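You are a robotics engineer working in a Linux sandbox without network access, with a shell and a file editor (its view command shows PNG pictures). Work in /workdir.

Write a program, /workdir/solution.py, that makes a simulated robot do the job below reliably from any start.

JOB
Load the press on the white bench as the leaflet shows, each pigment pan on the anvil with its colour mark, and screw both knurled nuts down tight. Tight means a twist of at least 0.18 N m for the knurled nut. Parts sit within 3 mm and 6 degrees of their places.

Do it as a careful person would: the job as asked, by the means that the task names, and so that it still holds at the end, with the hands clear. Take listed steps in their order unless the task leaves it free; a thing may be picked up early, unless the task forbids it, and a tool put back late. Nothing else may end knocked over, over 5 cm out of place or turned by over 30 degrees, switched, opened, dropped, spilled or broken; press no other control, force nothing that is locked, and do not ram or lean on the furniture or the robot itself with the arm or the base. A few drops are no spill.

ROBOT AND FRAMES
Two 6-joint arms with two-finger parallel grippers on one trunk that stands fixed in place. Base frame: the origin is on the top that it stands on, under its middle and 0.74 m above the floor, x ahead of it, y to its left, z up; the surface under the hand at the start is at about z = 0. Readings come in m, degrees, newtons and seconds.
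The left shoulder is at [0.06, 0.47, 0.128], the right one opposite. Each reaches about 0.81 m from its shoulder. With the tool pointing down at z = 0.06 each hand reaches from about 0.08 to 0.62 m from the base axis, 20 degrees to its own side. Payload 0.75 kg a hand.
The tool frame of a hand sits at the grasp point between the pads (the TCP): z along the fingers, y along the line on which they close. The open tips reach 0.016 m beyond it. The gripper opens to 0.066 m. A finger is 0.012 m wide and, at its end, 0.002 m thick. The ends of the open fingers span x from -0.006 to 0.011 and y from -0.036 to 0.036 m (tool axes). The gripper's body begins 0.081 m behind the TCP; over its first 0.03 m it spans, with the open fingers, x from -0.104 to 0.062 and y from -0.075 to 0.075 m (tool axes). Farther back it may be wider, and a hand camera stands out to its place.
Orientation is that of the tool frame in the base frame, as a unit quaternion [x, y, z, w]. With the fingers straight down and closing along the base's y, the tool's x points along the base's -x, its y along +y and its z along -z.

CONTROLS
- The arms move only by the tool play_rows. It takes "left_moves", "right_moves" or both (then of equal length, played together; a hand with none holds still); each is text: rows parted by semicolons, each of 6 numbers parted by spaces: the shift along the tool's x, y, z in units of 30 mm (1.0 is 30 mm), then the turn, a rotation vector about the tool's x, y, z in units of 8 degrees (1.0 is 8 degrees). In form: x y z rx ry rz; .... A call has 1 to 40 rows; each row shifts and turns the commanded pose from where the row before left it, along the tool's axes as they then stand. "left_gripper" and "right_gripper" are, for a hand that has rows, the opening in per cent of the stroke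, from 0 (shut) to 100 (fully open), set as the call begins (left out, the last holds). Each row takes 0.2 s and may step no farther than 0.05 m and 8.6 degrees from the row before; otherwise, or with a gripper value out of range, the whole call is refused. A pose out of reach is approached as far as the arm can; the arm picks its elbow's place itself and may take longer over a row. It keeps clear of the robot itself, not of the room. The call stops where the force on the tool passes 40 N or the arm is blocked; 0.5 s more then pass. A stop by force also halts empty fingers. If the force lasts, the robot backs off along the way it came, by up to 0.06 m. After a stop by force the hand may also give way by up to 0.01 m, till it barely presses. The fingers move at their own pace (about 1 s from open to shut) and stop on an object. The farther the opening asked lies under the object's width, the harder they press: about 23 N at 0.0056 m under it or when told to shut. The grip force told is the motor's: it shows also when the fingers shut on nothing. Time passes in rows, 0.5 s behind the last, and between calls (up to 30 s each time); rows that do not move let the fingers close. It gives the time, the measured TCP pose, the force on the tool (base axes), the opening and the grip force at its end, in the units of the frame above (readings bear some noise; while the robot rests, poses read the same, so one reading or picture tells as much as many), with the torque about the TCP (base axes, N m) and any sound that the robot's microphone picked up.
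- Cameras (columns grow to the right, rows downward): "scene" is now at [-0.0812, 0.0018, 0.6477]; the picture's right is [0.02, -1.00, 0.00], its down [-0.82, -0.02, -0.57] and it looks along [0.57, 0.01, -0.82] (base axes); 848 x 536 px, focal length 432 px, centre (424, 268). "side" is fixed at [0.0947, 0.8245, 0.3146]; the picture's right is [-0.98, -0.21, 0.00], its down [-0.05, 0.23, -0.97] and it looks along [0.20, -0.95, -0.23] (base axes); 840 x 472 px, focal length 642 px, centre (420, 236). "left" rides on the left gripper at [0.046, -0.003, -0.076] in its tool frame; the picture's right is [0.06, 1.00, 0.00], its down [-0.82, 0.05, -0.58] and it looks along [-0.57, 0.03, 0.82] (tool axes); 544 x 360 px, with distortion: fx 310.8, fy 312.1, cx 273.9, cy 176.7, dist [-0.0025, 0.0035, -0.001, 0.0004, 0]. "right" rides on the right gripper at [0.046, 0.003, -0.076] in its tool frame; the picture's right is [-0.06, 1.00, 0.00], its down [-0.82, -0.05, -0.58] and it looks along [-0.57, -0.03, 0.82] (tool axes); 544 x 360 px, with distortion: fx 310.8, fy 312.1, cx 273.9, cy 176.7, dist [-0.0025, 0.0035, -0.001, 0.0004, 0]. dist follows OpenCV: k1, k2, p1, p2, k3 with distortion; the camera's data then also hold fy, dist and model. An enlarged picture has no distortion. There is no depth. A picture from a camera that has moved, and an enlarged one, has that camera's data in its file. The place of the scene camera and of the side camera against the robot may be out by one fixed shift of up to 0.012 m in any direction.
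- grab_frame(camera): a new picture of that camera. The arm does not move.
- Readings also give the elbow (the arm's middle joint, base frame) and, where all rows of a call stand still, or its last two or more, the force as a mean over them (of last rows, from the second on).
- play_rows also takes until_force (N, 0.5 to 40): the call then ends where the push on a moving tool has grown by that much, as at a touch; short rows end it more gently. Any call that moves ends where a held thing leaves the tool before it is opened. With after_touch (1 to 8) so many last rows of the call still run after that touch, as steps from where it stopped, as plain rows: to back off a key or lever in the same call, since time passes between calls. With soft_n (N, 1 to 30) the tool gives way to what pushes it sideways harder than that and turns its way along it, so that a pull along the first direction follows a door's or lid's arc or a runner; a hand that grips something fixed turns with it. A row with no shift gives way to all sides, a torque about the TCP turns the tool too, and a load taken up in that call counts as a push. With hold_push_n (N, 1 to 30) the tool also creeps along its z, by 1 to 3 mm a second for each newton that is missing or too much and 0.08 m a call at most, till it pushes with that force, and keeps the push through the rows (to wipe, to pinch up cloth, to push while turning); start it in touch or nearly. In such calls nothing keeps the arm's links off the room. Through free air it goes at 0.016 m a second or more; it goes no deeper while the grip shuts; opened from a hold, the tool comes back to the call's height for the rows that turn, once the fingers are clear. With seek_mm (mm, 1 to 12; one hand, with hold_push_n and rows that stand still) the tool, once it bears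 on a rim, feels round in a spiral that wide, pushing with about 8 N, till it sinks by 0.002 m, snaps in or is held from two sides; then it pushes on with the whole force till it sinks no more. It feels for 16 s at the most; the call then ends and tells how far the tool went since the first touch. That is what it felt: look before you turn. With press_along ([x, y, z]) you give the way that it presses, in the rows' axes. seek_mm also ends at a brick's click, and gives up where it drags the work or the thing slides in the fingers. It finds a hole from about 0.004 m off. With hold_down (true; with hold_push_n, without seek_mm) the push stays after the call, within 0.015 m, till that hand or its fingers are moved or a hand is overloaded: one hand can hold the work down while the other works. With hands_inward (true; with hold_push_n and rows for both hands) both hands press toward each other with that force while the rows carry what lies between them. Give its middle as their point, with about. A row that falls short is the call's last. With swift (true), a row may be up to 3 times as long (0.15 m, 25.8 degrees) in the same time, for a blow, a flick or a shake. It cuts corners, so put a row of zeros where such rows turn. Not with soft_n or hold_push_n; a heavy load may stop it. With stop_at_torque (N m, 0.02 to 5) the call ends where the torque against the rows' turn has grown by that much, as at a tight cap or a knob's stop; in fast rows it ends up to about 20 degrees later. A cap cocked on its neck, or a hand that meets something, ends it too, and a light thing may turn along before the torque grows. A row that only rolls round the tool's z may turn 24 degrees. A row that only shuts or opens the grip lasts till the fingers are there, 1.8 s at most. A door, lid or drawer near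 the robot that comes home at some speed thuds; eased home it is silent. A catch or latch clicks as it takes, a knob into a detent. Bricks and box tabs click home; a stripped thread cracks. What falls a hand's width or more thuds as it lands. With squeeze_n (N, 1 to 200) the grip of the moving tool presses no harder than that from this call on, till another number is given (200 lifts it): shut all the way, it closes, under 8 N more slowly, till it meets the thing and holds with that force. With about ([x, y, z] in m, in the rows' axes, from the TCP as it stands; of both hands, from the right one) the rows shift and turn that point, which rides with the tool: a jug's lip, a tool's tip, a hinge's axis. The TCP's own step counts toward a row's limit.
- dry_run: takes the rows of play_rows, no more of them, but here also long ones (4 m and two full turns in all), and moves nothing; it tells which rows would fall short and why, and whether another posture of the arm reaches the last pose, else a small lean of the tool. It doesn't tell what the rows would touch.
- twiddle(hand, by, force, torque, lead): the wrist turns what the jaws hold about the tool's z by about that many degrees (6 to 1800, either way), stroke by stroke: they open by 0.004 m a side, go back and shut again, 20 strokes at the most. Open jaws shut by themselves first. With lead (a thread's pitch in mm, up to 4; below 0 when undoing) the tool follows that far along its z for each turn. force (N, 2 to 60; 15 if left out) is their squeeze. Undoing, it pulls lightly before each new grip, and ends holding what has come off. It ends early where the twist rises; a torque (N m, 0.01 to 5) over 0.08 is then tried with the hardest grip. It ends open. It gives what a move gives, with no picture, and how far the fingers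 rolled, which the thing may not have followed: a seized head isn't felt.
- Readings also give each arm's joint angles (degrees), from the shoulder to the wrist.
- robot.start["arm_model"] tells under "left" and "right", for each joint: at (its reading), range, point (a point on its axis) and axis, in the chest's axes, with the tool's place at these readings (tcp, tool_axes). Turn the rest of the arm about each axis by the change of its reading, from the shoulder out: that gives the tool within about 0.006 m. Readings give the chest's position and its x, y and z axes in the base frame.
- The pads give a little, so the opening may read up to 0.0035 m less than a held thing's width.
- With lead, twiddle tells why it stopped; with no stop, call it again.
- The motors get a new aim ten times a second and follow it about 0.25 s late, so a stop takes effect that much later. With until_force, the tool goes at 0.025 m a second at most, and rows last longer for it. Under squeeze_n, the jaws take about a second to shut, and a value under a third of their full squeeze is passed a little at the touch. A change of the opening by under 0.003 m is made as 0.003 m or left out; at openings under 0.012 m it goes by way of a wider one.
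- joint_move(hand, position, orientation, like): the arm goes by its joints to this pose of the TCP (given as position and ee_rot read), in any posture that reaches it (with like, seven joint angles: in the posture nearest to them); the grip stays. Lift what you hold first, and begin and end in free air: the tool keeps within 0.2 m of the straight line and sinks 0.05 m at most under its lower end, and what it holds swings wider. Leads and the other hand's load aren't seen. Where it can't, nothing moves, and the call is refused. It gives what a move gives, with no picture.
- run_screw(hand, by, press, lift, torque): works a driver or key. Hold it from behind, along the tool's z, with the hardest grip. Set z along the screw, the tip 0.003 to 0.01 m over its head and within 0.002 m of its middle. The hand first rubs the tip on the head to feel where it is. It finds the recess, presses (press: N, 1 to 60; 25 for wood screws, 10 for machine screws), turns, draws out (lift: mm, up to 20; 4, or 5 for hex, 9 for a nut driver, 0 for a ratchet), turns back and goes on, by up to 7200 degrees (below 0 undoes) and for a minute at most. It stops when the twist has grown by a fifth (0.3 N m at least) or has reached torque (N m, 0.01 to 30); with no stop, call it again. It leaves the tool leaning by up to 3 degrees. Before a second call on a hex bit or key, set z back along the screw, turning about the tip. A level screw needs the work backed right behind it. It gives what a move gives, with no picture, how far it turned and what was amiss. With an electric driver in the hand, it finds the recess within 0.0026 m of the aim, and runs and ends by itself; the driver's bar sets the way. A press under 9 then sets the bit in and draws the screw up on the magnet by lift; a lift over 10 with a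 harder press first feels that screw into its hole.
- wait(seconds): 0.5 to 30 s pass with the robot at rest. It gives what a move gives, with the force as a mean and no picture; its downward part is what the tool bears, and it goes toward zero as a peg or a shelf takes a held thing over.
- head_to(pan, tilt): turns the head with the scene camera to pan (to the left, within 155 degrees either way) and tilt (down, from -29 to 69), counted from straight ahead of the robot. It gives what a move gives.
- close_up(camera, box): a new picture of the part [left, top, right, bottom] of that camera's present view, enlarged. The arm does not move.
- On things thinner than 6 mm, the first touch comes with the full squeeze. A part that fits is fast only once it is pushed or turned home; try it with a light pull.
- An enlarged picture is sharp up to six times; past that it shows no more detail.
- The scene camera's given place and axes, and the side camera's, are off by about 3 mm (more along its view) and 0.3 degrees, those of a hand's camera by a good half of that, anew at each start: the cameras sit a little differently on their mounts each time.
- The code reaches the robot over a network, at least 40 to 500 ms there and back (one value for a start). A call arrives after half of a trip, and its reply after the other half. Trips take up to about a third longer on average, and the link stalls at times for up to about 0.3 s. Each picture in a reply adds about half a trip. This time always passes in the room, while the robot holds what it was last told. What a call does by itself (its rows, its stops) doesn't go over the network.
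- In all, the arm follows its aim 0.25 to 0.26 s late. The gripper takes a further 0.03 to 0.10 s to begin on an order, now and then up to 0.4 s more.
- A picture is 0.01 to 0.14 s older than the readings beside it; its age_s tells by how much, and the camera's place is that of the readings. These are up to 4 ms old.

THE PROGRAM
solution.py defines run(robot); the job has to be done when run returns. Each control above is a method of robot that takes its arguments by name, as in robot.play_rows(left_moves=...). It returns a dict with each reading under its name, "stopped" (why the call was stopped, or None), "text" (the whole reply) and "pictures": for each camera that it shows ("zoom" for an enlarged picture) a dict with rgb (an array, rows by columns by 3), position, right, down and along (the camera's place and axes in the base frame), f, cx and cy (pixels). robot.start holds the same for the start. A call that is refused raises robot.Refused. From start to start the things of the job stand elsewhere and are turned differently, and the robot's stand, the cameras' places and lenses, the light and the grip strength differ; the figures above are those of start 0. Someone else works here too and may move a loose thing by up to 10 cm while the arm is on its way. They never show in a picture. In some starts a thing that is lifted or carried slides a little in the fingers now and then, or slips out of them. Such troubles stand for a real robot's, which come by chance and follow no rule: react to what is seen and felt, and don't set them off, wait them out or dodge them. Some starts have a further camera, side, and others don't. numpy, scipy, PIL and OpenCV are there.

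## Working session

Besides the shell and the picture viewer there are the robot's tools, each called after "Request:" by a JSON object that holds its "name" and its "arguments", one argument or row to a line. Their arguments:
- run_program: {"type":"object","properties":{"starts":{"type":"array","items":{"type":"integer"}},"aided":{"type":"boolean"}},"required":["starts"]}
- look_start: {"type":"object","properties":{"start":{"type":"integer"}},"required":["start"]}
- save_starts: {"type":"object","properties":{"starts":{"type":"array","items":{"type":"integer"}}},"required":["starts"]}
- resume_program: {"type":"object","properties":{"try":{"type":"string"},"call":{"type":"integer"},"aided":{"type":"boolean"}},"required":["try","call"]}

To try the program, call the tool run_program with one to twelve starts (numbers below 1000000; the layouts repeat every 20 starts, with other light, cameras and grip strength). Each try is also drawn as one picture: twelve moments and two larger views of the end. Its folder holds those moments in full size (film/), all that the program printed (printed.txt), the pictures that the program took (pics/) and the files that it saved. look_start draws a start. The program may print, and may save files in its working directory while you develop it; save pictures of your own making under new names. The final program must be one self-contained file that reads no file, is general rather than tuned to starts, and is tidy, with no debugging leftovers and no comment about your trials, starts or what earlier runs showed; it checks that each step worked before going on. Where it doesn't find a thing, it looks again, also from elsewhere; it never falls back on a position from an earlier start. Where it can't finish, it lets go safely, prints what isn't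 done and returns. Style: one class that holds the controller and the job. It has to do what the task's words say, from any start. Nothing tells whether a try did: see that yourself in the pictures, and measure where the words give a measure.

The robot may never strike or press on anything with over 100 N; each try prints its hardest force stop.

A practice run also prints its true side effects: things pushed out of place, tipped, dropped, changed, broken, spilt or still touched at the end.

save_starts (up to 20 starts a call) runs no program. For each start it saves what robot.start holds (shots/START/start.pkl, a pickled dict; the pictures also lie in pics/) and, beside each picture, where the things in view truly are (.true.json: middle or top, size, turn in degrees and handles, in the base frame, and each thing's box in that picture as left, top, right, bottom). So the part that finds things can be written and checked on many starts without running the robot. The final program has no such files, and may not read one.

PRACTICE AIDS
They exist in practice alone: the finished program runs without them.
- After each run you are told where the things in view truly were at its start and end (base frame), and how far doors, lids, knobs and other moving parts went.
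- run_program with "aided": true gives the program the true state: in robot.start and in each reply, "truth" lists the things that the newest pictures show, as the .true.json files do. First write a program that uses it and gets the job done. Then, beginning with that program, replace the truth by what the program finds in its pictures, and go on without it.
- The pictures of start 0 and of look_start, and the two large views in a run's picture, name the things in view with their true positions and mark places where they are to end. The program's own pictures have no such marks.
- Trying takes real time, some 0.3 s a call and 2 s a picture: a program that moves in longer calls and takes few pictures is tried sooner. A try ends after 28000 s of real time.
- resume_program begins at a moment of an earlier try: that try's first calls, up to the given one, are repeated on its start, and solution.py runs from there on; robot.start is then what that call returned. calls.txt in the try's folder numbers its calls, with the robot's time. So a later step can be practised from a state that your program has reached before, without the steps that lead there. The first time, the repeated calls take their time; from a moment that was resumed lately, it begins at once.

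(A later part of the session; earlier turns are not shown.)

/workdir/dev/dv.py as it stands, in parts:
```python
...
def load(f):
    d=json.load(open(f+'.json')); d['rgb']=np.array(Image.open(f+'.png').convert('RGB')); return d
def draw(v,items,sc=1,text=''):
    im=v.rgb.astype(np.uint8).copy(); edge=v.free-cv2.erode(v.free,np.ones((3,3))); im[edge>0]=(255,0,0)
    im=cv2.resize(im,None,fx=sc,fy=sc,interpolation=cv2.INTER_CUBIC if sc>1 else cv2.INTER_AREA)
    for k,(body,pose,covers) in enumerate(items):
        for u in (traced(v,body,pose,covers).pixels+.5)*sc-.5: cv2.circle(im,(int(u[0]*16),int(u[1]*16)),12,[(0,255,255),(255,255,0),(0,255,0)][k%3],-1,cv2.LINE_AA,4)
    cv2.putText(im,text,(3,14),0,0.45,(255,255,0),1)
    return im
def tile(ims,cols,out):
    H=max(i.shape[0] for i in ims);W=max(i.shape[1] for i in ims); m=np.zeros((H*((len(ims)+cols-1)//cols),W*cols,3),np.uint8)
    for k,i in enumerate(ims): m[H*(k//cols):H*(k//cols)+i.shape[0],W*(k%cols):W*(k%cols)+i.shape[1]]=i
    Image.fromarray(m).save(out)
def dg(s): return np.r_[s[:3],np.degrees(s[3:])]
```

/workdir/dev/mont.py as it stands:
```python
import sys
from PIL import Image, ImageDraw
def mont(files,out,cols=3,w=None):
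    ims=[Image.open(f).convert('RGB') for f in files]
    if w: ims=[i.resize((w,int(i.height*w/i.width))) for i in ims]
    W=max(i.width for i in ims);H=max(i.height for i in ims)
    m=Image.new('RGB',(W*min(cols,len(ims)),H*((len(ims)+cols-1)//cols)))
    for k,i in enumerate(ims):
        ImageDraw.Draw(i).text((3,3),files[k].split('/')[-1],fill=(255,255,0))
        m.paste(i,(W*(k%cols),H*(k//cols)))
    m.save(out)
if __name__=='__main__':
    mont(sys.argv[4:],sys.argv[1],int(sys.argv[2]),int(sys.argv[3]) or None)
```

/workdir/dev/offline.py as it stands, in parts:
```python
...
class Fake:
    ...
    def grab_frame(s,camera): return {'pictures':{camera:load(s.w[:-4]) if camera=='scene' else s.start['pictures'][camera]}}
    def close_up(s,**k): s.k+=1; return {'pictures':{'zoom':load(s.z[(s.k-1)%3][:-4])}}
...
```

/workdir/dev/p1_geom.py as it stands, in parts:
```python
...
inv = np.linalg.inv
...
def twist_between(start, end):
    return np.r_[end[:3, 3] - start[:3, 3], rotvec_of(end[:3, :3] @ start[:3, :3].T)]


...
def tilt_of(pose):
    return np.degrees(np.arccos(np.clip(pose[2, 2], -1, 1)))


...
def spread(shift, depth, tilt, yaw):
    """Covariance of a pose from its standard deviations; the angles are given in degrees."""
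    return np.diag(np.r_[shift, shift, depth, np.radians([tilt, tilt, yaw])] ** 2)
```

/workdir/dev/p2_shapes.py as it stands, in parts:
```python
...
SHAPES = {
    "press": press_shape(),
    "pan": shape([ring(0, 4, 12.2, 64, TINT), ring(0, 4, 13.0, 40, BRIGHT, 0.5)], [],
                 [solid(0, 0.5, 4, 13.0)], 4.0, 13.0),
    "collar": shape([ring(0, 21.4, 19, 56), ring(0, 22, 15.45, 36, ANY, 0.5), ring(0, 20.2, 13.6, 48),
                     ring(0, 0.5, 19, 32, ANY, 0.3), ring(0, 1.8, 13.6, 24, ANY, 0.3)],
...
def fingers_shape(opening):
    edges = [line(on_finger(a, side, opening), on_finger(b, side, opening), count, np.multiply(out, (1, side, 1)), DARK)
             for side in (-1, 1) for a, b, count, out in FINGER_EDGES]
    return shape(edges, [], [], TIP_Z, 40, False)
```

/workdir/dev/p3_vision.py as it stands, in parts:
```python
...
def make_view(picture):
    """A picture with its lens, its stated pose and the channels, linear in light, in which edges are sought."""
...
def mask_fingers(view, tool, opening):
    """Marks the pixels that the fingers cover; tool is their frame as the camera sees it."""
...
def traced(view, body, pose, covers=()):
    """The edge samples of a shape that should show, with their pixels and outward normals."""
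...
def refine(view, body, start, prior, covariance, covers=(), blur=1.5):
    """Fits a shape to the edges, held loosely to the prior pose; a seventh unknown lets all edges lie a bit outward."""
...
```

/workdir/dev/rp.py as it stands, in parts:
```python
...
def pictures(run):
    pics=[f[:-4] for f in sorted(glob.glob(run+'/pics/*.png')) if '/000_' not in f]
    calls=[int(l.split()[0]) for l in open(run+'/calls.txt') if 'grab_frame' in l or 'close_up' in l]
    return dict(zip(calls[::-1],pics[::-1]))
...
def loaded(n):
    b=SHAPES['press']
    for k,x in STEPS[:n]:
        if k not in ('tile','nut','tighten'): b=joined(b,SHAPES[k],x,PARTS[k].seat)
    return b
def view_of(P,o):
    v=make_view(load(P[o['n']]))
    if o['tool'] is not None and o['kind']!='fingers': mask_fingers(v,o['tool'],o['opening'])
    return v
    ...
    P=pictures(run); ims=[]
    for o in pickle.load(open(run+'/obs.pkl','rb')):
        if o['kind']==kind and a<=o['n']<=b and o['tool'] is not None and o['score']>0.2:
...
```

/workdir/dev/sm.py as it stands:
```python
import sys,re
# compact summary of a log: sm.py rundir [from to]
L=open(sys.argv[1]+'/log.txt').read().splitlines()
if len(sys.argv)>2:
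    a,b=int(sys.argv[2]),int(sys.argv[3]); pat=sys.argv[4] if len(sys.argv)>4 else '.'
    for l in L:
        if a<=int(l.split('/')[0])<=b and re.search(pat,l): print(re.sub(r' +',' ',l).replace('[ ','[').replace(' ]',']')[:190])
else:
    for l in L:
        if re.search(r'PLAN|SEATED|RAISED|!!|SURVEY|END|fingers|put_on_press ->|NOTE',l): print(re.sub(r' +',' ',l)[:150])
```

```bash
cd /workdir; python3 dev/sm.py runs/023_start6 430 447 | cut -c1-170; echo; python3 dev/sm.py runs/023_start0 382 417 'press|plate|ap |mv|settle|held|err'| cut -c1-170
```

```text
430/848 see press ok 0.74/133/5 [0.8 0.2 -1. -0.3 0.3 -0.] sd [0.7 0.7 0.7 0.3 0.3 0.2]
430/848 see bar ok 0.86/81/1 [0.7 -1. -0.9 -0.2 0.5 -0.] sd [1.5 1.5 1.6 3. 3. 1.]
430/848 err [-0.4 -3.4 -4.9 -4. -3.8 3.7]
430/848 SEATED bar True [-0.6 1. -0.7] tilt 0.5
430/848 STEP nut -86.0
430/848 PLAN nut -86.0 right cost 0.9 lean 8 rest None 0.1s
430/848 pick 0.7853981633974481
430/848 travel 39.5
431/853 mv 18 z85.8 miss [-0.5 0.2 0.2 -0.4 0. -0.1] bias [0. 0. 0. 0. 0. 0.] F [0.2 0.2 4.6] w39.4 post [112. 54. 11.]
431/853 look nut
432/853 see nut ok 0.76/103/4 [4.9 -2.8 -0.8 -2.5 -2.5 -0.1] sd [3.9 3.9 2.2 1. 1. 3.2]
432/853 err [-3.3 -4.3 -4.5 -4.1 -3.1 3.8]
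432/853 settle 1.5 2.0
433/857 ap z42.8 miss [-0.5 -1. -0.1 -0.2 -0. -0.6] bias [0. 0. 0. 0. 0. 0.] F [0.9 1.3 4.8] w39.4 post [115. 45. 13.]
434/857 see nut ok 0.70/103/7z [-1.3 -0.5 -1.8 -0.5 -1.9 0.] sd [1. 0.9 1.2 0.9 0.9 3.2]
434/857 settle 1.1 1.1
435/860 ap z25.7 miss [-0.8 -1.5 -0.2 -0.5 -0.1 -0.4] bias [0. 0. 0. 0. 0. 0.] F [1.6 0.6 5.4] w39.4 post [118. 39. 15.]
436/863 ap z25.7 miss [-0.4 0.2 0.2 -0. 0.3 -0.] bias [-0.8 -1.2 -0.2 -0.4 -0.1 -0.4] F [1. 2.1 4.2] w39.4 post [119. 39. 13.]
436/863 set_grip 0
438/866 mv 5 z59.6 miss [1.6 -0.4 2.1 0.1 -0.2 0.] bias [-0.8 -1.2 -0.2 -0.4 -0.1 -0.4] F [-0.3 1.2 -8.7] w27.8 post [116. 46. 11.]
438/866 put_on_press -86.0
438/866 travel
439/872 mv 25 z138.9 miss [0.4 -0.3 5.3 0.8 -0.1 -0.] bias [0. 0. 0. 0. 0. 0.] F [3.6 6.1 4.9] w27.8 post [39. 80. -2.]
440/872 see nut ok 0.68/79/3z [-0.9 -0.2 1.1 -0.2 0.1 -0.] sd [0.8 0.6 0.8 1. 1.4 1.5]
440/872 held [-1.5 -0.2 -1.4 -0.1 8.1 0.]
440/872 look press
441/872 see press ok 0.64/62/19 [1.4 0. -5.2 -0.7 -2.3 0.8] sd [4.2 4.5 2.8 1.1 1.1 0.9]
441/872 err [-5.4 -3.3 4.4 -5.1 -4. 3.]
441/872 settle 1.0 1.2 4.0
442/877 ap z115.9 miss [-0.3 -2.3 -3.1 -0.3 0.7 -0.5] bias [0. 0. 0. 0. 0. 0.] F [2.2 3.8 9.2] w27.3 post [48. 73. 1.]
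443/880 ap z115.9 miss [1.2 0.5 2.1 0.5 -0.2 0.1] bias [-0.1 -2. -2.8 -0.3 0.6 -0.5] F [1.6 4.5 7.9] w27.3 post [48. 74. 1.]
444/882 ap z115.9 miss [2.2 1.8 1.9 0.5 -0.6 -0.1] bias [0.6 -1.8 -1.5 0. 0.5 -0.4] F [0.1 2.3 9.2] w26.1 post [49. 74. 1.]
445/884 ap z115.9 miss [0.8 -0. -3.3 -0.3 0.1 -0.1] bias [1.5 -1.1 -0.7 0.2 0.2 -0.4] F [0.4 1.5 14.4] w26.1 post [49. 73. 1.]
446/887 ap z115.9 miss [1.1 0.3 -2.8 -0.1 -0.2 0.] bias [1.8 -1.1 -1.9 0.1 0.3 -0.4] F [-2.5 -3.8 12.2] w26.1 post [49. 74. 1.]
447/890 ap z115.9 miss [1. 0.2 -2.3 -0.1 0.1 0.] bias [2.1 -1. -2.9 0.1 0.2 -0.4] F [-2.4 -2.1 13.4] w25.8 post [49. 73. 1.]
447/890 settle RAISED the right hand is held up
447/890 put_on_press RAISED the right hand is held up
447/890 END

382/716 STEP plate 0.0
382/716 PLAN plate 0.0 right cost 0.6 lean 0 rest None 0.0s
383/722 mv 19 z98.7 miss [0.1 -1.5 1.4 -0.6 -0.3 0.] bias [0. 0. 0. 0. 0. 0.] F [0.4 1.9 4.1] w46.8 post [97. 66. 65.]
383/722 look plate
384/722 see plate ok 0.90/150/2 [0.6 1.1 0.2 1.1 0.5 0.6] sd [3.9 3.9 2.2 0.9 0.9 1.2]
384/722 see press ok 0.54/83/4 [-0.6 -0.2 1.2 -0.8 -0.2 0.2] sd [0.9 1.4 1.5 0.3 0.3 0.2]
384/722 err [-3.1 3.1 0.3 0.9 -0.9 0.2]
384/722 settle 1.5 2.0
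385/725 ap z55.8 miss [0.4 -1.2 1.3 -0.5 -0.2 0.1] bias [0. 0. 0. 0. 0. 0.] F [1.9 1.2 5.1] w46.8 post [101. 59. 66.]
386/725 see plate ok 0.91/152/1 [0.3 0. -0.3 0.1 0. 0.1] sd [0.7 0.7 0.7 0.3 0.3 0.2]
386/725 settle 1.1 1.1
387/728 ap z31.8 miss [0.2 -3.1 1.3 -0.4 -0.4 -0.1] bias [0. 0. 0. 0. 0. 0.] F [2.3 2. 5.2] w46.8 post [102. 55. 66.]
388/731 ap z31.8 miss [0.3 0.7 -0.1 0. 0.3 0.1] bias [0. -2.7 1.2 -0.3 -0.4 -0.1] F [1.6 1.8 4.5] w46.8 post [102. 55. 65.]
390/734 mv 5 z65.6 miss [1.1 0.8 1.7 0.1 0.2 0.] bias [0. -2.7 1.2 -0.3 -0.4 -0.1] F [0.7 0.2 -8.5] w35.4 post [100. 61. 65.]
390/734 put_on_press 0.0
391/740 mv 22 z132.1 miss [0.3 0.1 1.5 0.2 0.3 0.3] bias [0. 0. 0. 0. 0. 0.] F [1. 1.2 5.] w35.4 post [66. 81. 89.]
392/740 see plate ok 0.84/145/1 [0.3 -0.2 -0.5 0.1 -0.3 0.1] sd [0.8 0.6 0.8 1. 1.4 1.5]
392/740 held [-1.3 -0.2 -0.7 -0.1 -0.2 -0.3]
392/740 look press
393/740 see press ok 0.70/100/5 [-3.2 1.1 0.5 -0.6 1.1 -1.1] sd [3.7 3.7 2.2 0.9 0.9 0.6]
393/740 err [-2.3 5. 0.3 0.9 0.1 1.2]
393/740 settle 3 2
394/743 ap z115.6 miss [-0.8 0.7 0.8 0.3 0.3 0.1] bias [0. 0. 0. 0. 0. 0.] F [0.8 1.1 4.4] w35.4 post [69. 78. 87.]
394/743 look press
395/743 see press ok 0.65/131/8 [0.4 -0.5 -0.6 -0.5 -0.9 -0.1] sd [0.5 0.5 0.8 0.3 0.3 0.2]
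395/743 err [-2.8 5.4 0.8 0.4 -0.2 1.2]
395/743 settle 3 2
396/748 ap z115.6 miss [-0.5 1.4 2.6 0.6 0.1 -0.] bias [0. 0. 0. 0. 0. 0.] F [-1.7 -2.5 2.] w35.4 post [46. 87. 88.]
397/750 ap z115.6 miss [-1.1 0. -0.2 0. 0.1 0.1] bias [-0.4 1.1 2.3 0.5 0.1 -0.] F [-1.2 -1.6 2.6] w35.4 post [46. 87. 88.]
397/750 look press
398/750 see press ok 0.70/121/13 [-0.3 1.3 0.6 0. -0.4 -0.8] sd [1.1 1.1 0.9 0.3 0.3 0.2]
398/750 err [-3.1 6.8 0.4 0.4 -0.4 1.7]
398/750 settle 1.0 1.2 0.5
399/754 ap z112.6 miss [-0.8 -0.2 -0.7 -0.3 0. 0.] bias [-0.4 1.1 2.3 0.5 0.1 -0.] F [1.2 3. 4.1] w35.4 post [59. 81. 88.]
400/754 see plate ok 0.86/145/0 [0.1 0. -0.1 0.1 -0.1 -0.] sd [0.5 0.1 0.5 0.3 1. 0.1]
400/754 held [-1.3 -0.2 -0.6 -0.2 -0.3 -0.3]
400/754 settle 0.5 1.2 0.25
401/756 ap z111.2 miss [0.2 -0.5 -0.4 -0.2 0.2 -0.2] bias [-0.4 1.1 2.3 0.5 0.1 -0.] F [-0.6 -1.6 2.3] w35.4 post [60. 80. 88.]
402/759 ap z111.2 miss [-1.1 -0.1 -0.9 -0.1 0. 0.1] bias [-0.1 0.7 2. 0.4 0.2 -0.2] F [0.4 2.7 5.] w35.4 post [59. 81. 88.]
403/761 ap z111.2 miss [-0.5 -0.7 -0.1 -0.2 -0. 0.1] bias [-0.8 0.7 1.4 0.3 0.3 -0.1] F [0.5 2.6 4.9] w35.4 post [60. 80. 87.]
404/764 ap z111.2 miss [0.3 0.2 0.9 0.5 0. 0.2] bias [-1.1 0.4 1.3 0.2 0.2 -0.1] F [-0.8 -0.7 3.3] w35.4 post [59. 81. 87.]
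405/765 mv 2 z106.8 miss [-0.4 -0.9 -0.1 -0.1 0.2 0.1] bias [-0.9 0.5 1.3 0.4 0.2 -0.] F [1.5 3.8 5.3] w35.4 post [60. 80. 87.]
406/766 mv 2 z103.3 miss [0.1 -0.3 -1.4 0.2 0.1 -0.4] bias [-1.1 0.1 1.3 0.4 0.3 0.] F [1.8 4.3 4.3] w35.4 post [60. 80. 88.]
407/767 mv 2 z99.8 miss [0.7 -0.7 -1.6 -0.1 0. -0.3] bias [-1. -0. 1.3 0.4 0.3 -0.1] F [1.5 3.6 6.1] w35.4 post [61. 79. 88.]
408/768 mv 2 z96.3 miss [0.5 -1.1 -3.6 -0.3 -0. -0.] bias [-0.7 -0.3 1.3 0.4 0.4 -0.2] F [0.4 4.6 9.9] w35.4 post [61. 78. 88.]
409/770 mv 2 z92.8 miss [0.5 -1.2 -6.7 -0.5 0. -0.2] bias [-0.5 -0.7 1.3 0.3 0.4 -0.2] F [1.1 4.4 13.9] w35.4 post [61. 78. 88.]
410/771 mv 3 z116.7 miss [2.8 4.8 10.1 1.4 -1.1 0.4] bias [-0.5 -0.7 1.3 0.3 0.4 -0.2] F [-5.2 -9. -20.9] w35.4 post [60. 81. 87.]
410/771 settle 1.0 1.2 0.5
411/774 ap z112.7 miss [2.1 4.6 6.6 1.4 -0.9 -1.1] bias [-0.5 -0.7 1.3 0.3 0.4 -0.2] F [-2.5 -3.5 -1.7] w35.4 post [60. 82. 89.]
412/776 ap z112.7 miss [0.2 0.5 3.8 0.4 -0.3 -0.6] bias [1.2 3.1 7.3 1.6 -0.5 -1.2] F [1.9 2.1 -1.4] w35.4 post [59. 81. 88.]
413/779 ap z112.7 miss [0.2 -0.2 0.5 0.1 -0. -0.5] bias [1.2 3.3 9.7 1.8 -0.7 -1.6] F [1.4 1.3 0.8] w35.4 post [59. 81. 88.]
414/781 ap z112.7 miss [0.4 0.3 -0.3 -0.1 0.2 -0.9] bias [1.3 3.3 9.9 1.9 -0.7 -1.8] F [-5.3 -11.1 -4.1] w35.4 post [60. 81. 88.]
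415/783 ap z112.7 miss [0.6 -0.5 -4.8 -0.3 0.3 -0.4] bias [1.5 3.4 9.8 1.9 -0.6 -2.1] F [-2. -4.6 2.4] w35.4 post [59. 81. 88.]
416/786 ap z112.7 miss [0.3 -0.9 -4.3 -0.5 0.3 -0.6] bias [1.7 3.3 8.1 1.8 -0.5 -2.3] F [-4.5 -7.5 1.1] w35.7 post [59. 81. 88.]
417/788 ap z112.7 miss [0.1 -1.9 -4.2 -0.5 0.4 0.2] bias [1.8 3. 6.6 1.6 -0.4 -2.5] F [-2.9 -2.9 5.1] w36.0 post [59. 81. 87.]
417/788 settle RAISED the right hand is held up
417/788 put_on_press RAISED the right hand is held up
```

```bash
cd /workdir; ls runs/023_start0/film | head -20; python3 dev/mont.py /tmp/m.png 3 600 runs/023_start0/o0393.jpg runs/023_start0/o0395.jpg runs/023_start0/o0398.jpg runs/023_start0/o0400.jpg runs/023_start6/o0441.jpg runs/023_start6/o0440.jpg
```

```text
00_0s.png
01_21s.png
02_80s.png
03_105s.png
04_158s.png
05_197s.png
06_285s.png
07_356s.png
08_494s.png
09_594s.png
10_743s.png
11_788s.png
```

View /tmp/m.png

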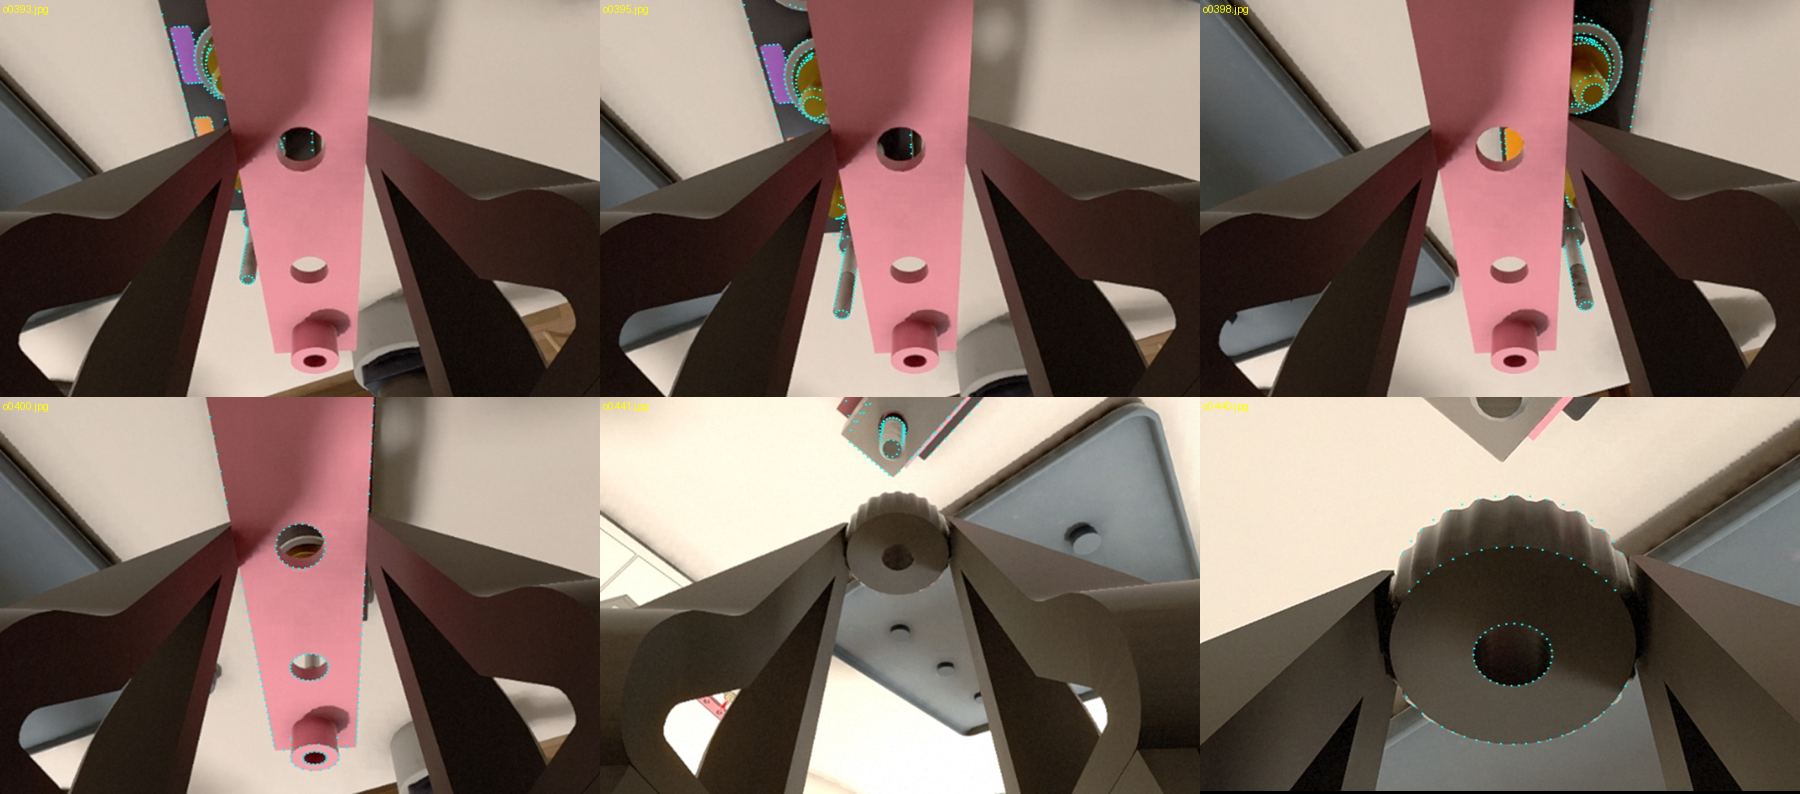

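```bash
cd /workdir/dev; cat > t2.py <<'E'
from dv import *
run=sys.argv[1]; arm=sys.argv[2]
O=pickle.load(open(run+'/obs.pkl','rb'))
np.set_printoptions(precision=1, suppress=True, linewidth=200)
last=None
for o in O:
    if o['arm']==arm and o['ok'] and not o['held'] and o['kind']!='fingers' and o['n']!=last:
        last=o['n']
        cam=o['world']@inv(o['pose']); tool=cam@o['tool']; r=o['reading']
        e=dg(twist_between(r,tool))
        print(o['n'],o['kind'][:5],r[:3,3].round().astype(int),int(np.degrees(np.arctan2(-r[0,1],r[1,1]))),int(180-tilt_of(r)),str(e).replace('  ',' '))
E
python3 t2.py ../runs/023_start6 right | awk 'NR%1==0'; python3 - <<'E'
import pickle
s=pickle.load(open('/workdir/shots/6/start.pkl','rb'))
import numpy as np
np.set_printoptions(precision=3,suppress=True)
for k,v in s['arm_model']['right'].items(): print(k,np.array(v).tolist() if not isinstance(v,str) else v)
E
```

```text
286 plung [ 262 -245  106] 59 0 [ 2.7 -2.5 -6.7 -5.8 -1.7 0.1]
289 plung [ 260 -239   48] 55 5 [-1.1 -5.8 -1.7 -4. -1.9 4.6]
295 press [283  15 149] 12 5 [ 0.7 -5.6 -1.8 -2.9 -2.4 3. ]
297 press [281  15  99] 14 3 [-1. -4. -3.2 -3.5 -3.9 4.5]
300 press [282  14  72] 13 4 [-0.8 -3.1 -4.1 -4.1 -3.1 4. ]
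310 press [282  14  90] 13 4 [-0.3 -2.9 -4.1 -4.1 -3.  4. ]
311 plung [282  14  90] 13 4 [-0.5 -2.9 -3.6 -3.9 -3.2 4. ]
313 plung [ 259 -302  107] 40 5 [ 1.2 -2.7 -6.3 -6.1 -1.  4.1]
315 plung [ 260 -297   50] 40 5 [-2. -5.1 -2.7 -4.1 -1.2 4.6]
321 press [238   1 150] 28 5 [ 2.2 -0.1 -2.8 -5.3 -2.8 3. ]
323 press [236  -4 100] 30 6 [ 1.4 -1.5 -3.3 -5.2 -2.5 4. ]
327 press [236  -3  72] 29 6 [ 0.3 -2.2 -3.8 -5.3 -2.5 4.2]
333 press [236   0  91] 29 6 [ 0.1 -3.2 -4.1 -4.1 -3.2 4.1]
334 plung [236   0  91] 29 6 [ 0.7 -2.2 -3.9 -4.6 -3.  4.1]
336 plung [ 255 -364  107] 10 6 [ 2.2 -4.2 -6.6 -5.5 0.5 4.3]
339 plung [ 258 -358   49] 10 5 [-2.5 -4.7 -1.9 -4.6 -0.  4.7]
345 press [194 -15 146] 13 4 [ 1.9 -1.5 -3.9 -4.6 -3.8 3.1]
347 press [189 -19 100] 14 5 [ 1.1 -3.3 -5.5 -3.8 -4.2 4. ]
351 press [189 -17  74] 14 5 [ 0.5 -4. -4.6 -4.2 -3.8 4.4]
357 press [188 -16  91] 13 5 [ 0.7 -3.7 -4.8 -4.1 -3.8 4.2]
358 plung [188 -16  91] 13 5 [ 0.6 -3.6 -4.5 -4. -3.9 4.2]
360 plate [ 371 -306  101] 82 5 [-2.9 -3.2 -2.7 -4.6 -2.3 4.4]
363 plate [ 377 -306   57] 81 4 [-3.4 -1.8 -2.4 -4.5 -1.8 5. ]
370 press [230  26 132] 13 4 [-1.2 -3.4 -4.8 -3.9 -4.5 3.6]
373 press [228  29 121] 14 5 [-1.7 -3.5 -5.1 -3.9 -4.4 3.7]
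376 press [248 -31 121] 14 5 [-0.3 -4.2 -4.7 -3.7 -3.9 3.9]
398 press [238   0  95] 15 6 [-1. -3.9 -4.4 -3.9 -3.9 4.2]
400 bar [ 444 -310   92] 82 5 [-3.4 -4.7 -0.9 -4.2 -2.4 4.2]
403 bar [ 446 -308   47] 82 4 [-4.8 -2.4 -0.4 -3.9 -1.5 4.5]
409 press [233  28 132] 14 3 [-1.5 -3.3 -5. -4. -4.3 3.5]
412 press [229  30 121] 14 6 [-0.8 -4. -6.4 -4. -4.2 3.3]
414 press [249 -31 122] 15 6 [-0.6 -4.4 -5.8 -3.6 -3.6 3.8]
430 press [236   1 116] 15 5 [-0.2 -3. -4.6 -4.2 -3.7 3.8]
432 nut [ 314 -266   90] 41 9 [ 0.6 -4.5 -4.1 -3.9 -0.3 3.9]
434 nut [ 319 -264   47] 42 10 [-1.9 -2.6 -2.9 -5.1 -1.4 3.9]
441 press [324  38 136] 59 11 [-6.2 -3.6 5.9 -5.1 -4.4 2.9]
at [52.55, 19.46, 0.0, 65.7, 0.2, 95.83, 52.28]
range [[-175.0, 175.0], [-104.0, 70.0], [0.0, 0.0], [2.0, 178.0], [-175.0, 175.0], [-105.0, 126.0], [-175.0, 175.0]]
point [[0.06, -0.47, -0.048], [0.06, -0.47, 0.0], [0.06, -0.47, 0.0], [0.1549, -0.3461, 0.2631], [0.2761, -0.1879, 0.2799], [0.3367, -0.1088, 0.2884], [0.3353, -0.11, 0.1836]]
axis [[0.0, 0.0, 1.0], [-0.7939, 0.6081, 0.0], [0.0, 0.0, 0.0], [-0.7939, 0.6081, 0.0], [0.6059, 0.791, 0.0844], [-0.794, 0.6079, 0.0035], [-0.0133, -0.0115, -0.9998]]
slides [False, False, False, False, False, False, False]
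tcp [0.3341, -0.1111, 0.0887]
tool_axes [[-0.9999, -0.0041, 0.0125], [-0.0043, 0.9999, -0.0114], [-0.0125, -0.0115, -0.9999]]
```

```bash
cd /workdir; sed -n '403,411p' runs/023_start0/calls.txt | cut -c1-300; ls runs/023_start0 | grep -v jpg; python3 - <<'E'
import json
d=json.load(open('/workdir/shots/0/pics/000_scene.true.json')); print(json.dumps(d)[:700])
E
```

```text
403 761.3 s play_rows
404 763.7 s play_rows
405 764.9 s play_rows
406 766.1 s play_rows
407 767.3 s play_rows
408 768.5 s play_rows
409 769.8 s play_rows
410 771.4 s play_rows
411 773.8 s play_rows
calls.txt
film
film.png
log.txt
obs.pkl
pics
printed.txt
solution.py
state0103.pkl
state0131.pkl
state0159.pkl
state0193.pkl
state0217.pkl
state0250.pkl
state0282.pkl
state0323.pkl
state0347.pkl
state0382.pkl
{"time_s": 0.0, "things": [{"name": "three pan press", "centre": [0.297, -0.035, 0.046], "size": [0.21, 0.072, 0.092], "yaw": 151.0, "tilt": 0, "foot_top_z": [0.0, 0.092], "box": [398, 238, 494, 363]}, {"name": "pan of loose green pigment", "centre": [0.248, 0.177, 0.015], "size": [0.026, 0.026, 0.004], "yaw": -97.0, "tilt": 0, "foot_top_z": [0.013, 0.017], "box": [313, 316, 329, 331]}, {"name": "die collar", "centre": [0.345, 0.31, 0.015], "size": [0.038, 0.038, 0.022], "yaw": -97.0, "tilt": 0, "foot_top_z": [0.004, 0.026], "box": [244, 261, 269, 285]}, {"name": "pressing tile", "centre": [0.424, 0.3, 0.014], "size": [0.025, 0.025, 0.007], "yaw": -97.0, "tilt": 0, "foot_top_z": [0.01, 0.017
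```

```bash
cd /workdir; cat > solution.py <<'E'
import numpy as np
np.set_printoptions(precision=1,suppress=True)
def run(robot):
    def show(r): print(np.array(r['right_position'])*1000, r['right_force'], r['right_ft_torque'], r['right_grip_width'], r['stopped'])
    def pics():
        r=robot.close_up(camera='scene',box=[340,200,560,400])
        print([(t['name'][:5],t['centre'],t['yaw'],t['tilt']) for t in r['truth'] if t['name'] in('three pan press','guide plate')])
    show(robot.start); pics()
    robot.grab_frame(camera='right')
    try: robot.close_up(camera='side',box=[100,100,400,330])
    except Exception as e: print(e)
    for k in range(8):
        show(robot.play_rows(right_moves='0 0 0.05 0 0 0;0 0 0.05 0 0 0;0 0 0 0 0 0'))
        if k%3==2: pics()
E
```

```text
(no output)
```

Request:
{"name": "resume_program", "arguments": {
  "try": "runs/023_start0",
  "call": 409,
  "aided": true
}}

```text
start 0: the program ran to its end; ended at 780 s after 13 calls; force stops 0; side effects: pr guide is still touched; picture: runs/024_start0/film.png
truly, at the start (base frame, m): three pan press middle [0.297, -0.035, 0.046], turned 151.0 degrees; pan of loose green pigment middle [0.248, 0.177, 0.015], turned -97.0 degrees; die collar middle [0.345, 0.31, 0.015], turned -97.0 degrees; pressing tile middle [0.424, 0.3, 0.014], turned -97.0 degrees; brass plunger middle [0.27, -0.265, 0.021], turned -89.0 degrees; pan of loose purple pigment middle [0.265, 0.32, 0.015], turned -97.0 degrees; die collar middle [0.336, 0.238, 0.015], turned -97.0 degrees; pressing tile middle [0.415, 0.229, 0.014], turned -97.0 degrees; brass plunger middle [0.272, -0.325, 0.021], turned -89.0 degrees; pan of loose orange pigment middle [0.257, 0.248, 0.015],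 turned -97.0 degrees; die collar middle [0.327, 0.167, 0.015], turned -97.0 degrees; pressing tile middle [0.407, 0.157, 0.014], turned -97.0 degrees; brass plunger middle [0.273, -0.385, 0.021], turned -89.0 degrees; guide plate middle [0.389, -0.322, 0.022], turned -89.0 degrees; pressure bar middle [0.457, -0.321, 0.018], turned -89.0 degrees; knurled nut middle [0.324, -0.284, 0.012], turned -89.0 degrees
truly, at the end (base frame, m): three pan press middle [0.297, -0.035, 0.046], turned 151.0 degrees; pan of loose green pigment middle [0.339, -0.058, 0.024], turned -94.0 degrees; die collar middle [0.255, -0.012, 0.025], turned -97.0 degrees; pressing tile middle [0.255, -0.013, 0.029], turned -94.0 degrees; brass plunger middle [0.338, -0.058, 0.049], turned -160.0 degrees; pan of loose purple pigment middle [0.296, -0.035, 0.024], turned -111.0 degrees; die collar middle [0.296, -0.036, 0.025], turned -81.0 degrees; pressing tile middle [0.296, -0.036, 0.029], turned -104.0 degrees; brass plunger middle [0.297, -0.037, 0.049], turned -30.0 degrees; pan of loose orange pigment middle [0.254, -0.012, 0.024], turned -97.0 degrees; die collar middle [0.339, -0.058, 0.025], turned -76.0 degrees; pressing tile middle [0.34, -0.058, 0.029], turned -111.0 degrees; brass plunger middle [0.255, -0.012, 0.049], turned 23.0 degrees; guide plate middle [0.296, -0.036, 0.063], turned -29.0 degrees; pressure bar middle [0.457, -0.321, 0.018], turned -89.0 degrees; knurled nut middle [0.324, -0.284, 0.012], turned -89.0 degrees
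[297.1 -38.1  99.2] [2.1, 3.5, 13.0] [-0.35, 0.03, 0.0] 0.0354 None
[('three', [0.297, -0.035, 0.046], 151.0, 0), ('guide', [0.295, -0.036, 0.09], -31.0, 7)]
[297.2 -37.9  99.1] [2.6, 3.4, 16.7] [-0.34, 0.16, 0.05] 0.0354 None
[297.8 -37.1  90.5] [0.7, 1.7, 5.5] [-0.17, 0.17, 0.22] 0.0354 None
[298.  -37.3  87.9] [2.7, 6.4, 7.4] [-0.24, 0.2, 0.2] 0.0354 None
[('three', [0.297, -0.035, 0.046], 151.0, 0), ('guide', [0.296, -0.035, 0.079], -29.0, 6)]
[298.1 -37.5  85.2] [3.2, 5.6, 7.8] [-0.3, 0.19, 0.23] 0.0354 None
[298.1 -37.4  81.1] [3.6, 5.6, 6.6] [-0.27, 0.17, 0.13] 0.0354 None
[297.9 -37.6  78.5] [2.5, 5.4, 5.5] [-0.3, 0.19, 0.21] 0.0354 None
[('three', [0.297, -0.035, 0.046], 151.0, 0), ('guide', [0.296, -0.036, 0.07], -29.0, 4)]
[298.  -37.3  75.6] [3.0, 5.3, 6.0] [-0.3, 0.18, 0.17] 0.0354 None
[298.  -37.2  71.7] [3.0, 5.4, 6.3] [-0.33, 0.21, 0.18] 0.0354 None
```

```bash
cd /workdir; ls runs/024_start0/pics | grep png; python3 dev/mont.py /tmp/m.png 3 600 $(ls runs/024_start0/pics/*.png | grep -v /000_ | head -5)
```

```text
458_zoom.png
459_right.png
460_zoom.png
464_zoom.png
468_zoom.png
```

View /tmp/m.png

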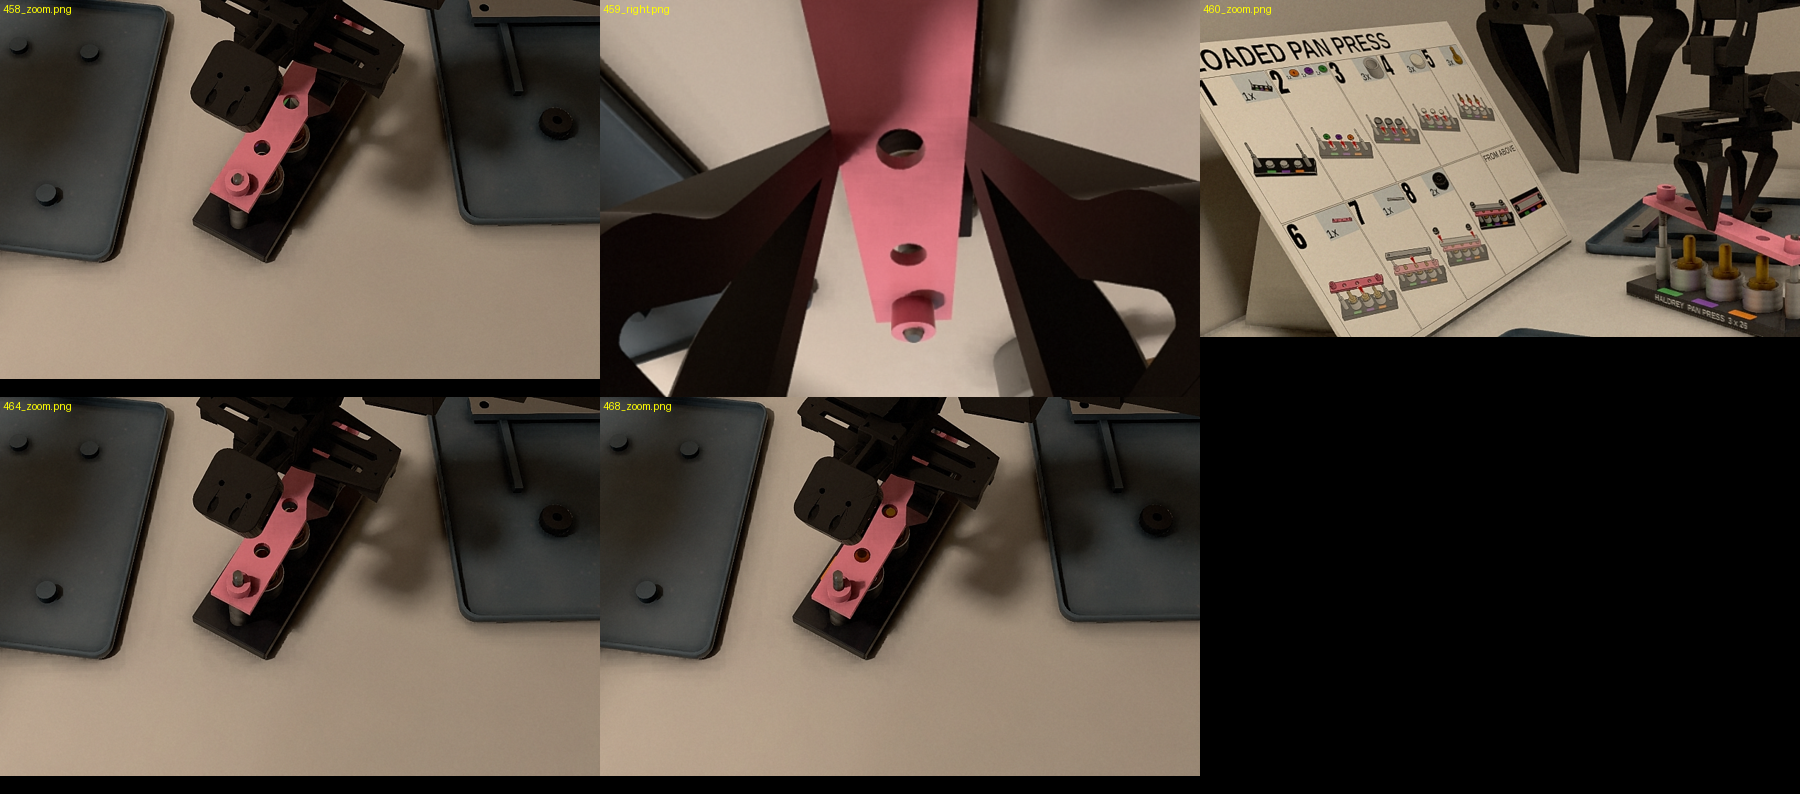

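```bash
cd /workdir/dev; cat > t3.py <<'E'
from rp import *
np.set_printoptions(precision=2, suppress=True, linewidth=200)
run=sys.argv[1]; ns=list(map(int,sys.argv[2:])); P=pictures(run); ims=[]
for o in pickle.load(open(run+'/obs.pkl','rb')):
    if o['kind']=='press' and o['n'] in ns:
        v=view_of(P,o); cov=[(SHAPES[k],p) for k,p in o['covers']]; body=loaded(o['loaded'])
        f=refine(v,body,o['pose'],o['pose'],spread(5,5,3,3),cov,0.5)
        tool=o['world']@inv(f.pose)@o['tool']
        sd=dg(np.sqrt(np.diag(inv(f.information+np.eye(6)*1e-6))))
        print(o['n'],'%.2f/%d'%(f.score,f.seen),'err',dg(twist_between(o['reading'],tool)),'sd',sd)
        u=traced(v,body,f.pose,cov).pixels; 
        v.rgb=(v.rgb/255)**.7*255
        im=draw(v,[(body,f.pose,cov)],4); lo=np.maximum(u.min(0)*4-30,0).astype(int); hi=(u.max(0)*4+30).astype(int)
        ims.append(im[:1150,max(0,int(np.median(u[:,0])*4)-300):][:,:600])
tile(ims,3,'/tmp/m.png')
E
python3 t3.py ../runs/023_start0 393 395 398
```

```text
393 0.70/101 err [-1.89  4.78  0.18  0.97  0.31  1.23] sd [0.08 0.06 0.16 0.06 0.09 0.04]
395 0.65/131 err [-3.34  6.14  1.23 -0.05 -0.47  1.26] sd [0.08 0.06 0.13 0.06 0.08 0.04]
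398 0.70/121 err [-3.74  7.35  0.32  0.16 -0.65  2.06] sd [0.1  0.06 0.16 0.06 0.09 0.04]
```

View /tmp/m.png

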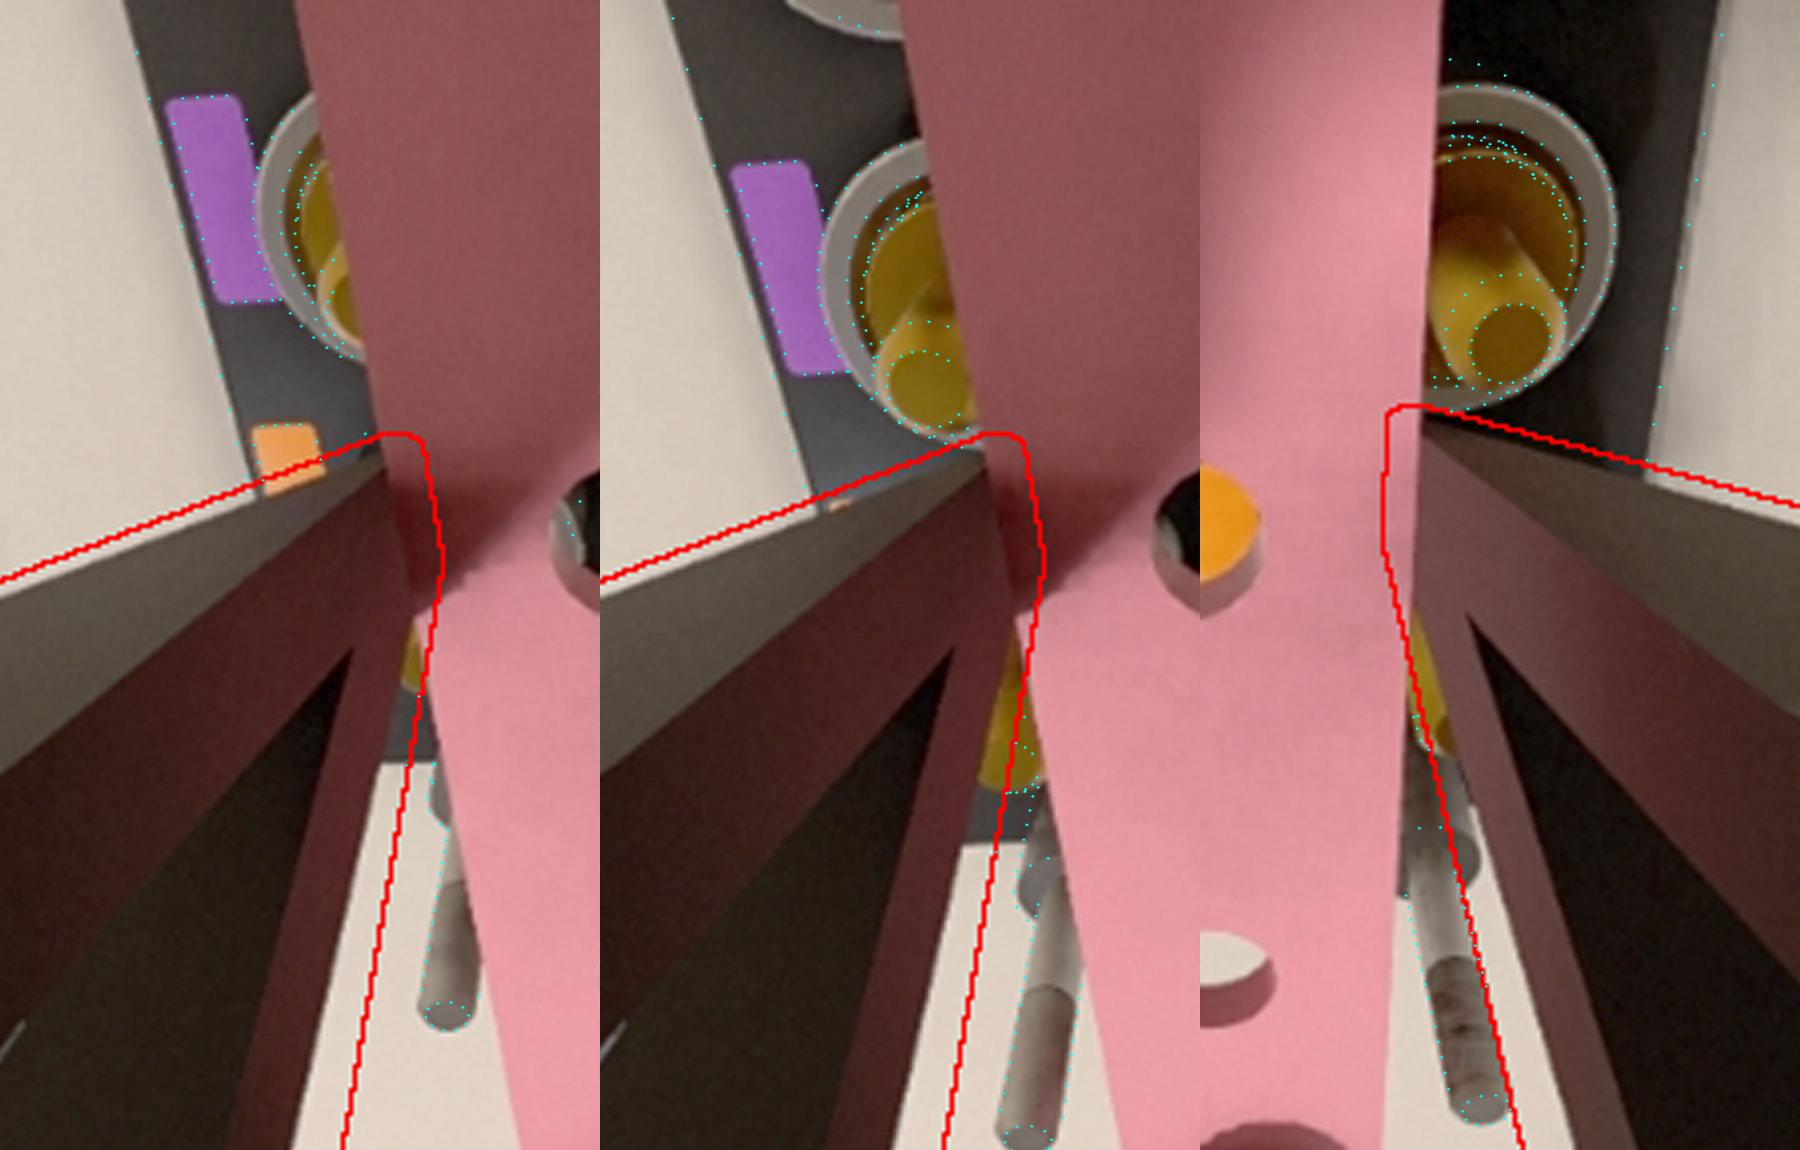

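```bash
cd /workdir/dev; cat > t4.py <<'E'
from rp import *
run='../runs/023_start6'; P=pictures(run); ims=[]
for n in (295,409,370,115,286,2):
  for o in pickle.load(open(run+'/obs.pkl','rb')):
    if o['n']>=n and o['tool'] is not None:
        v=make_view(load(P[o['n']]))
        if v.focal[0]>450: continue
        mask_fingers(v,o['tool'],o['opening']); v.rgb=(v.rgb/255)**.6*255
        ims.append(draw(v,[(fingers_shape(o['opening']),o['tool'],())],1.15,'%d w%.1f'%(o['n'],o['opening']))); break
tile(ims,3,'/tmp/m.png')
E
python3 t4.py
```

```text
(no output)
```

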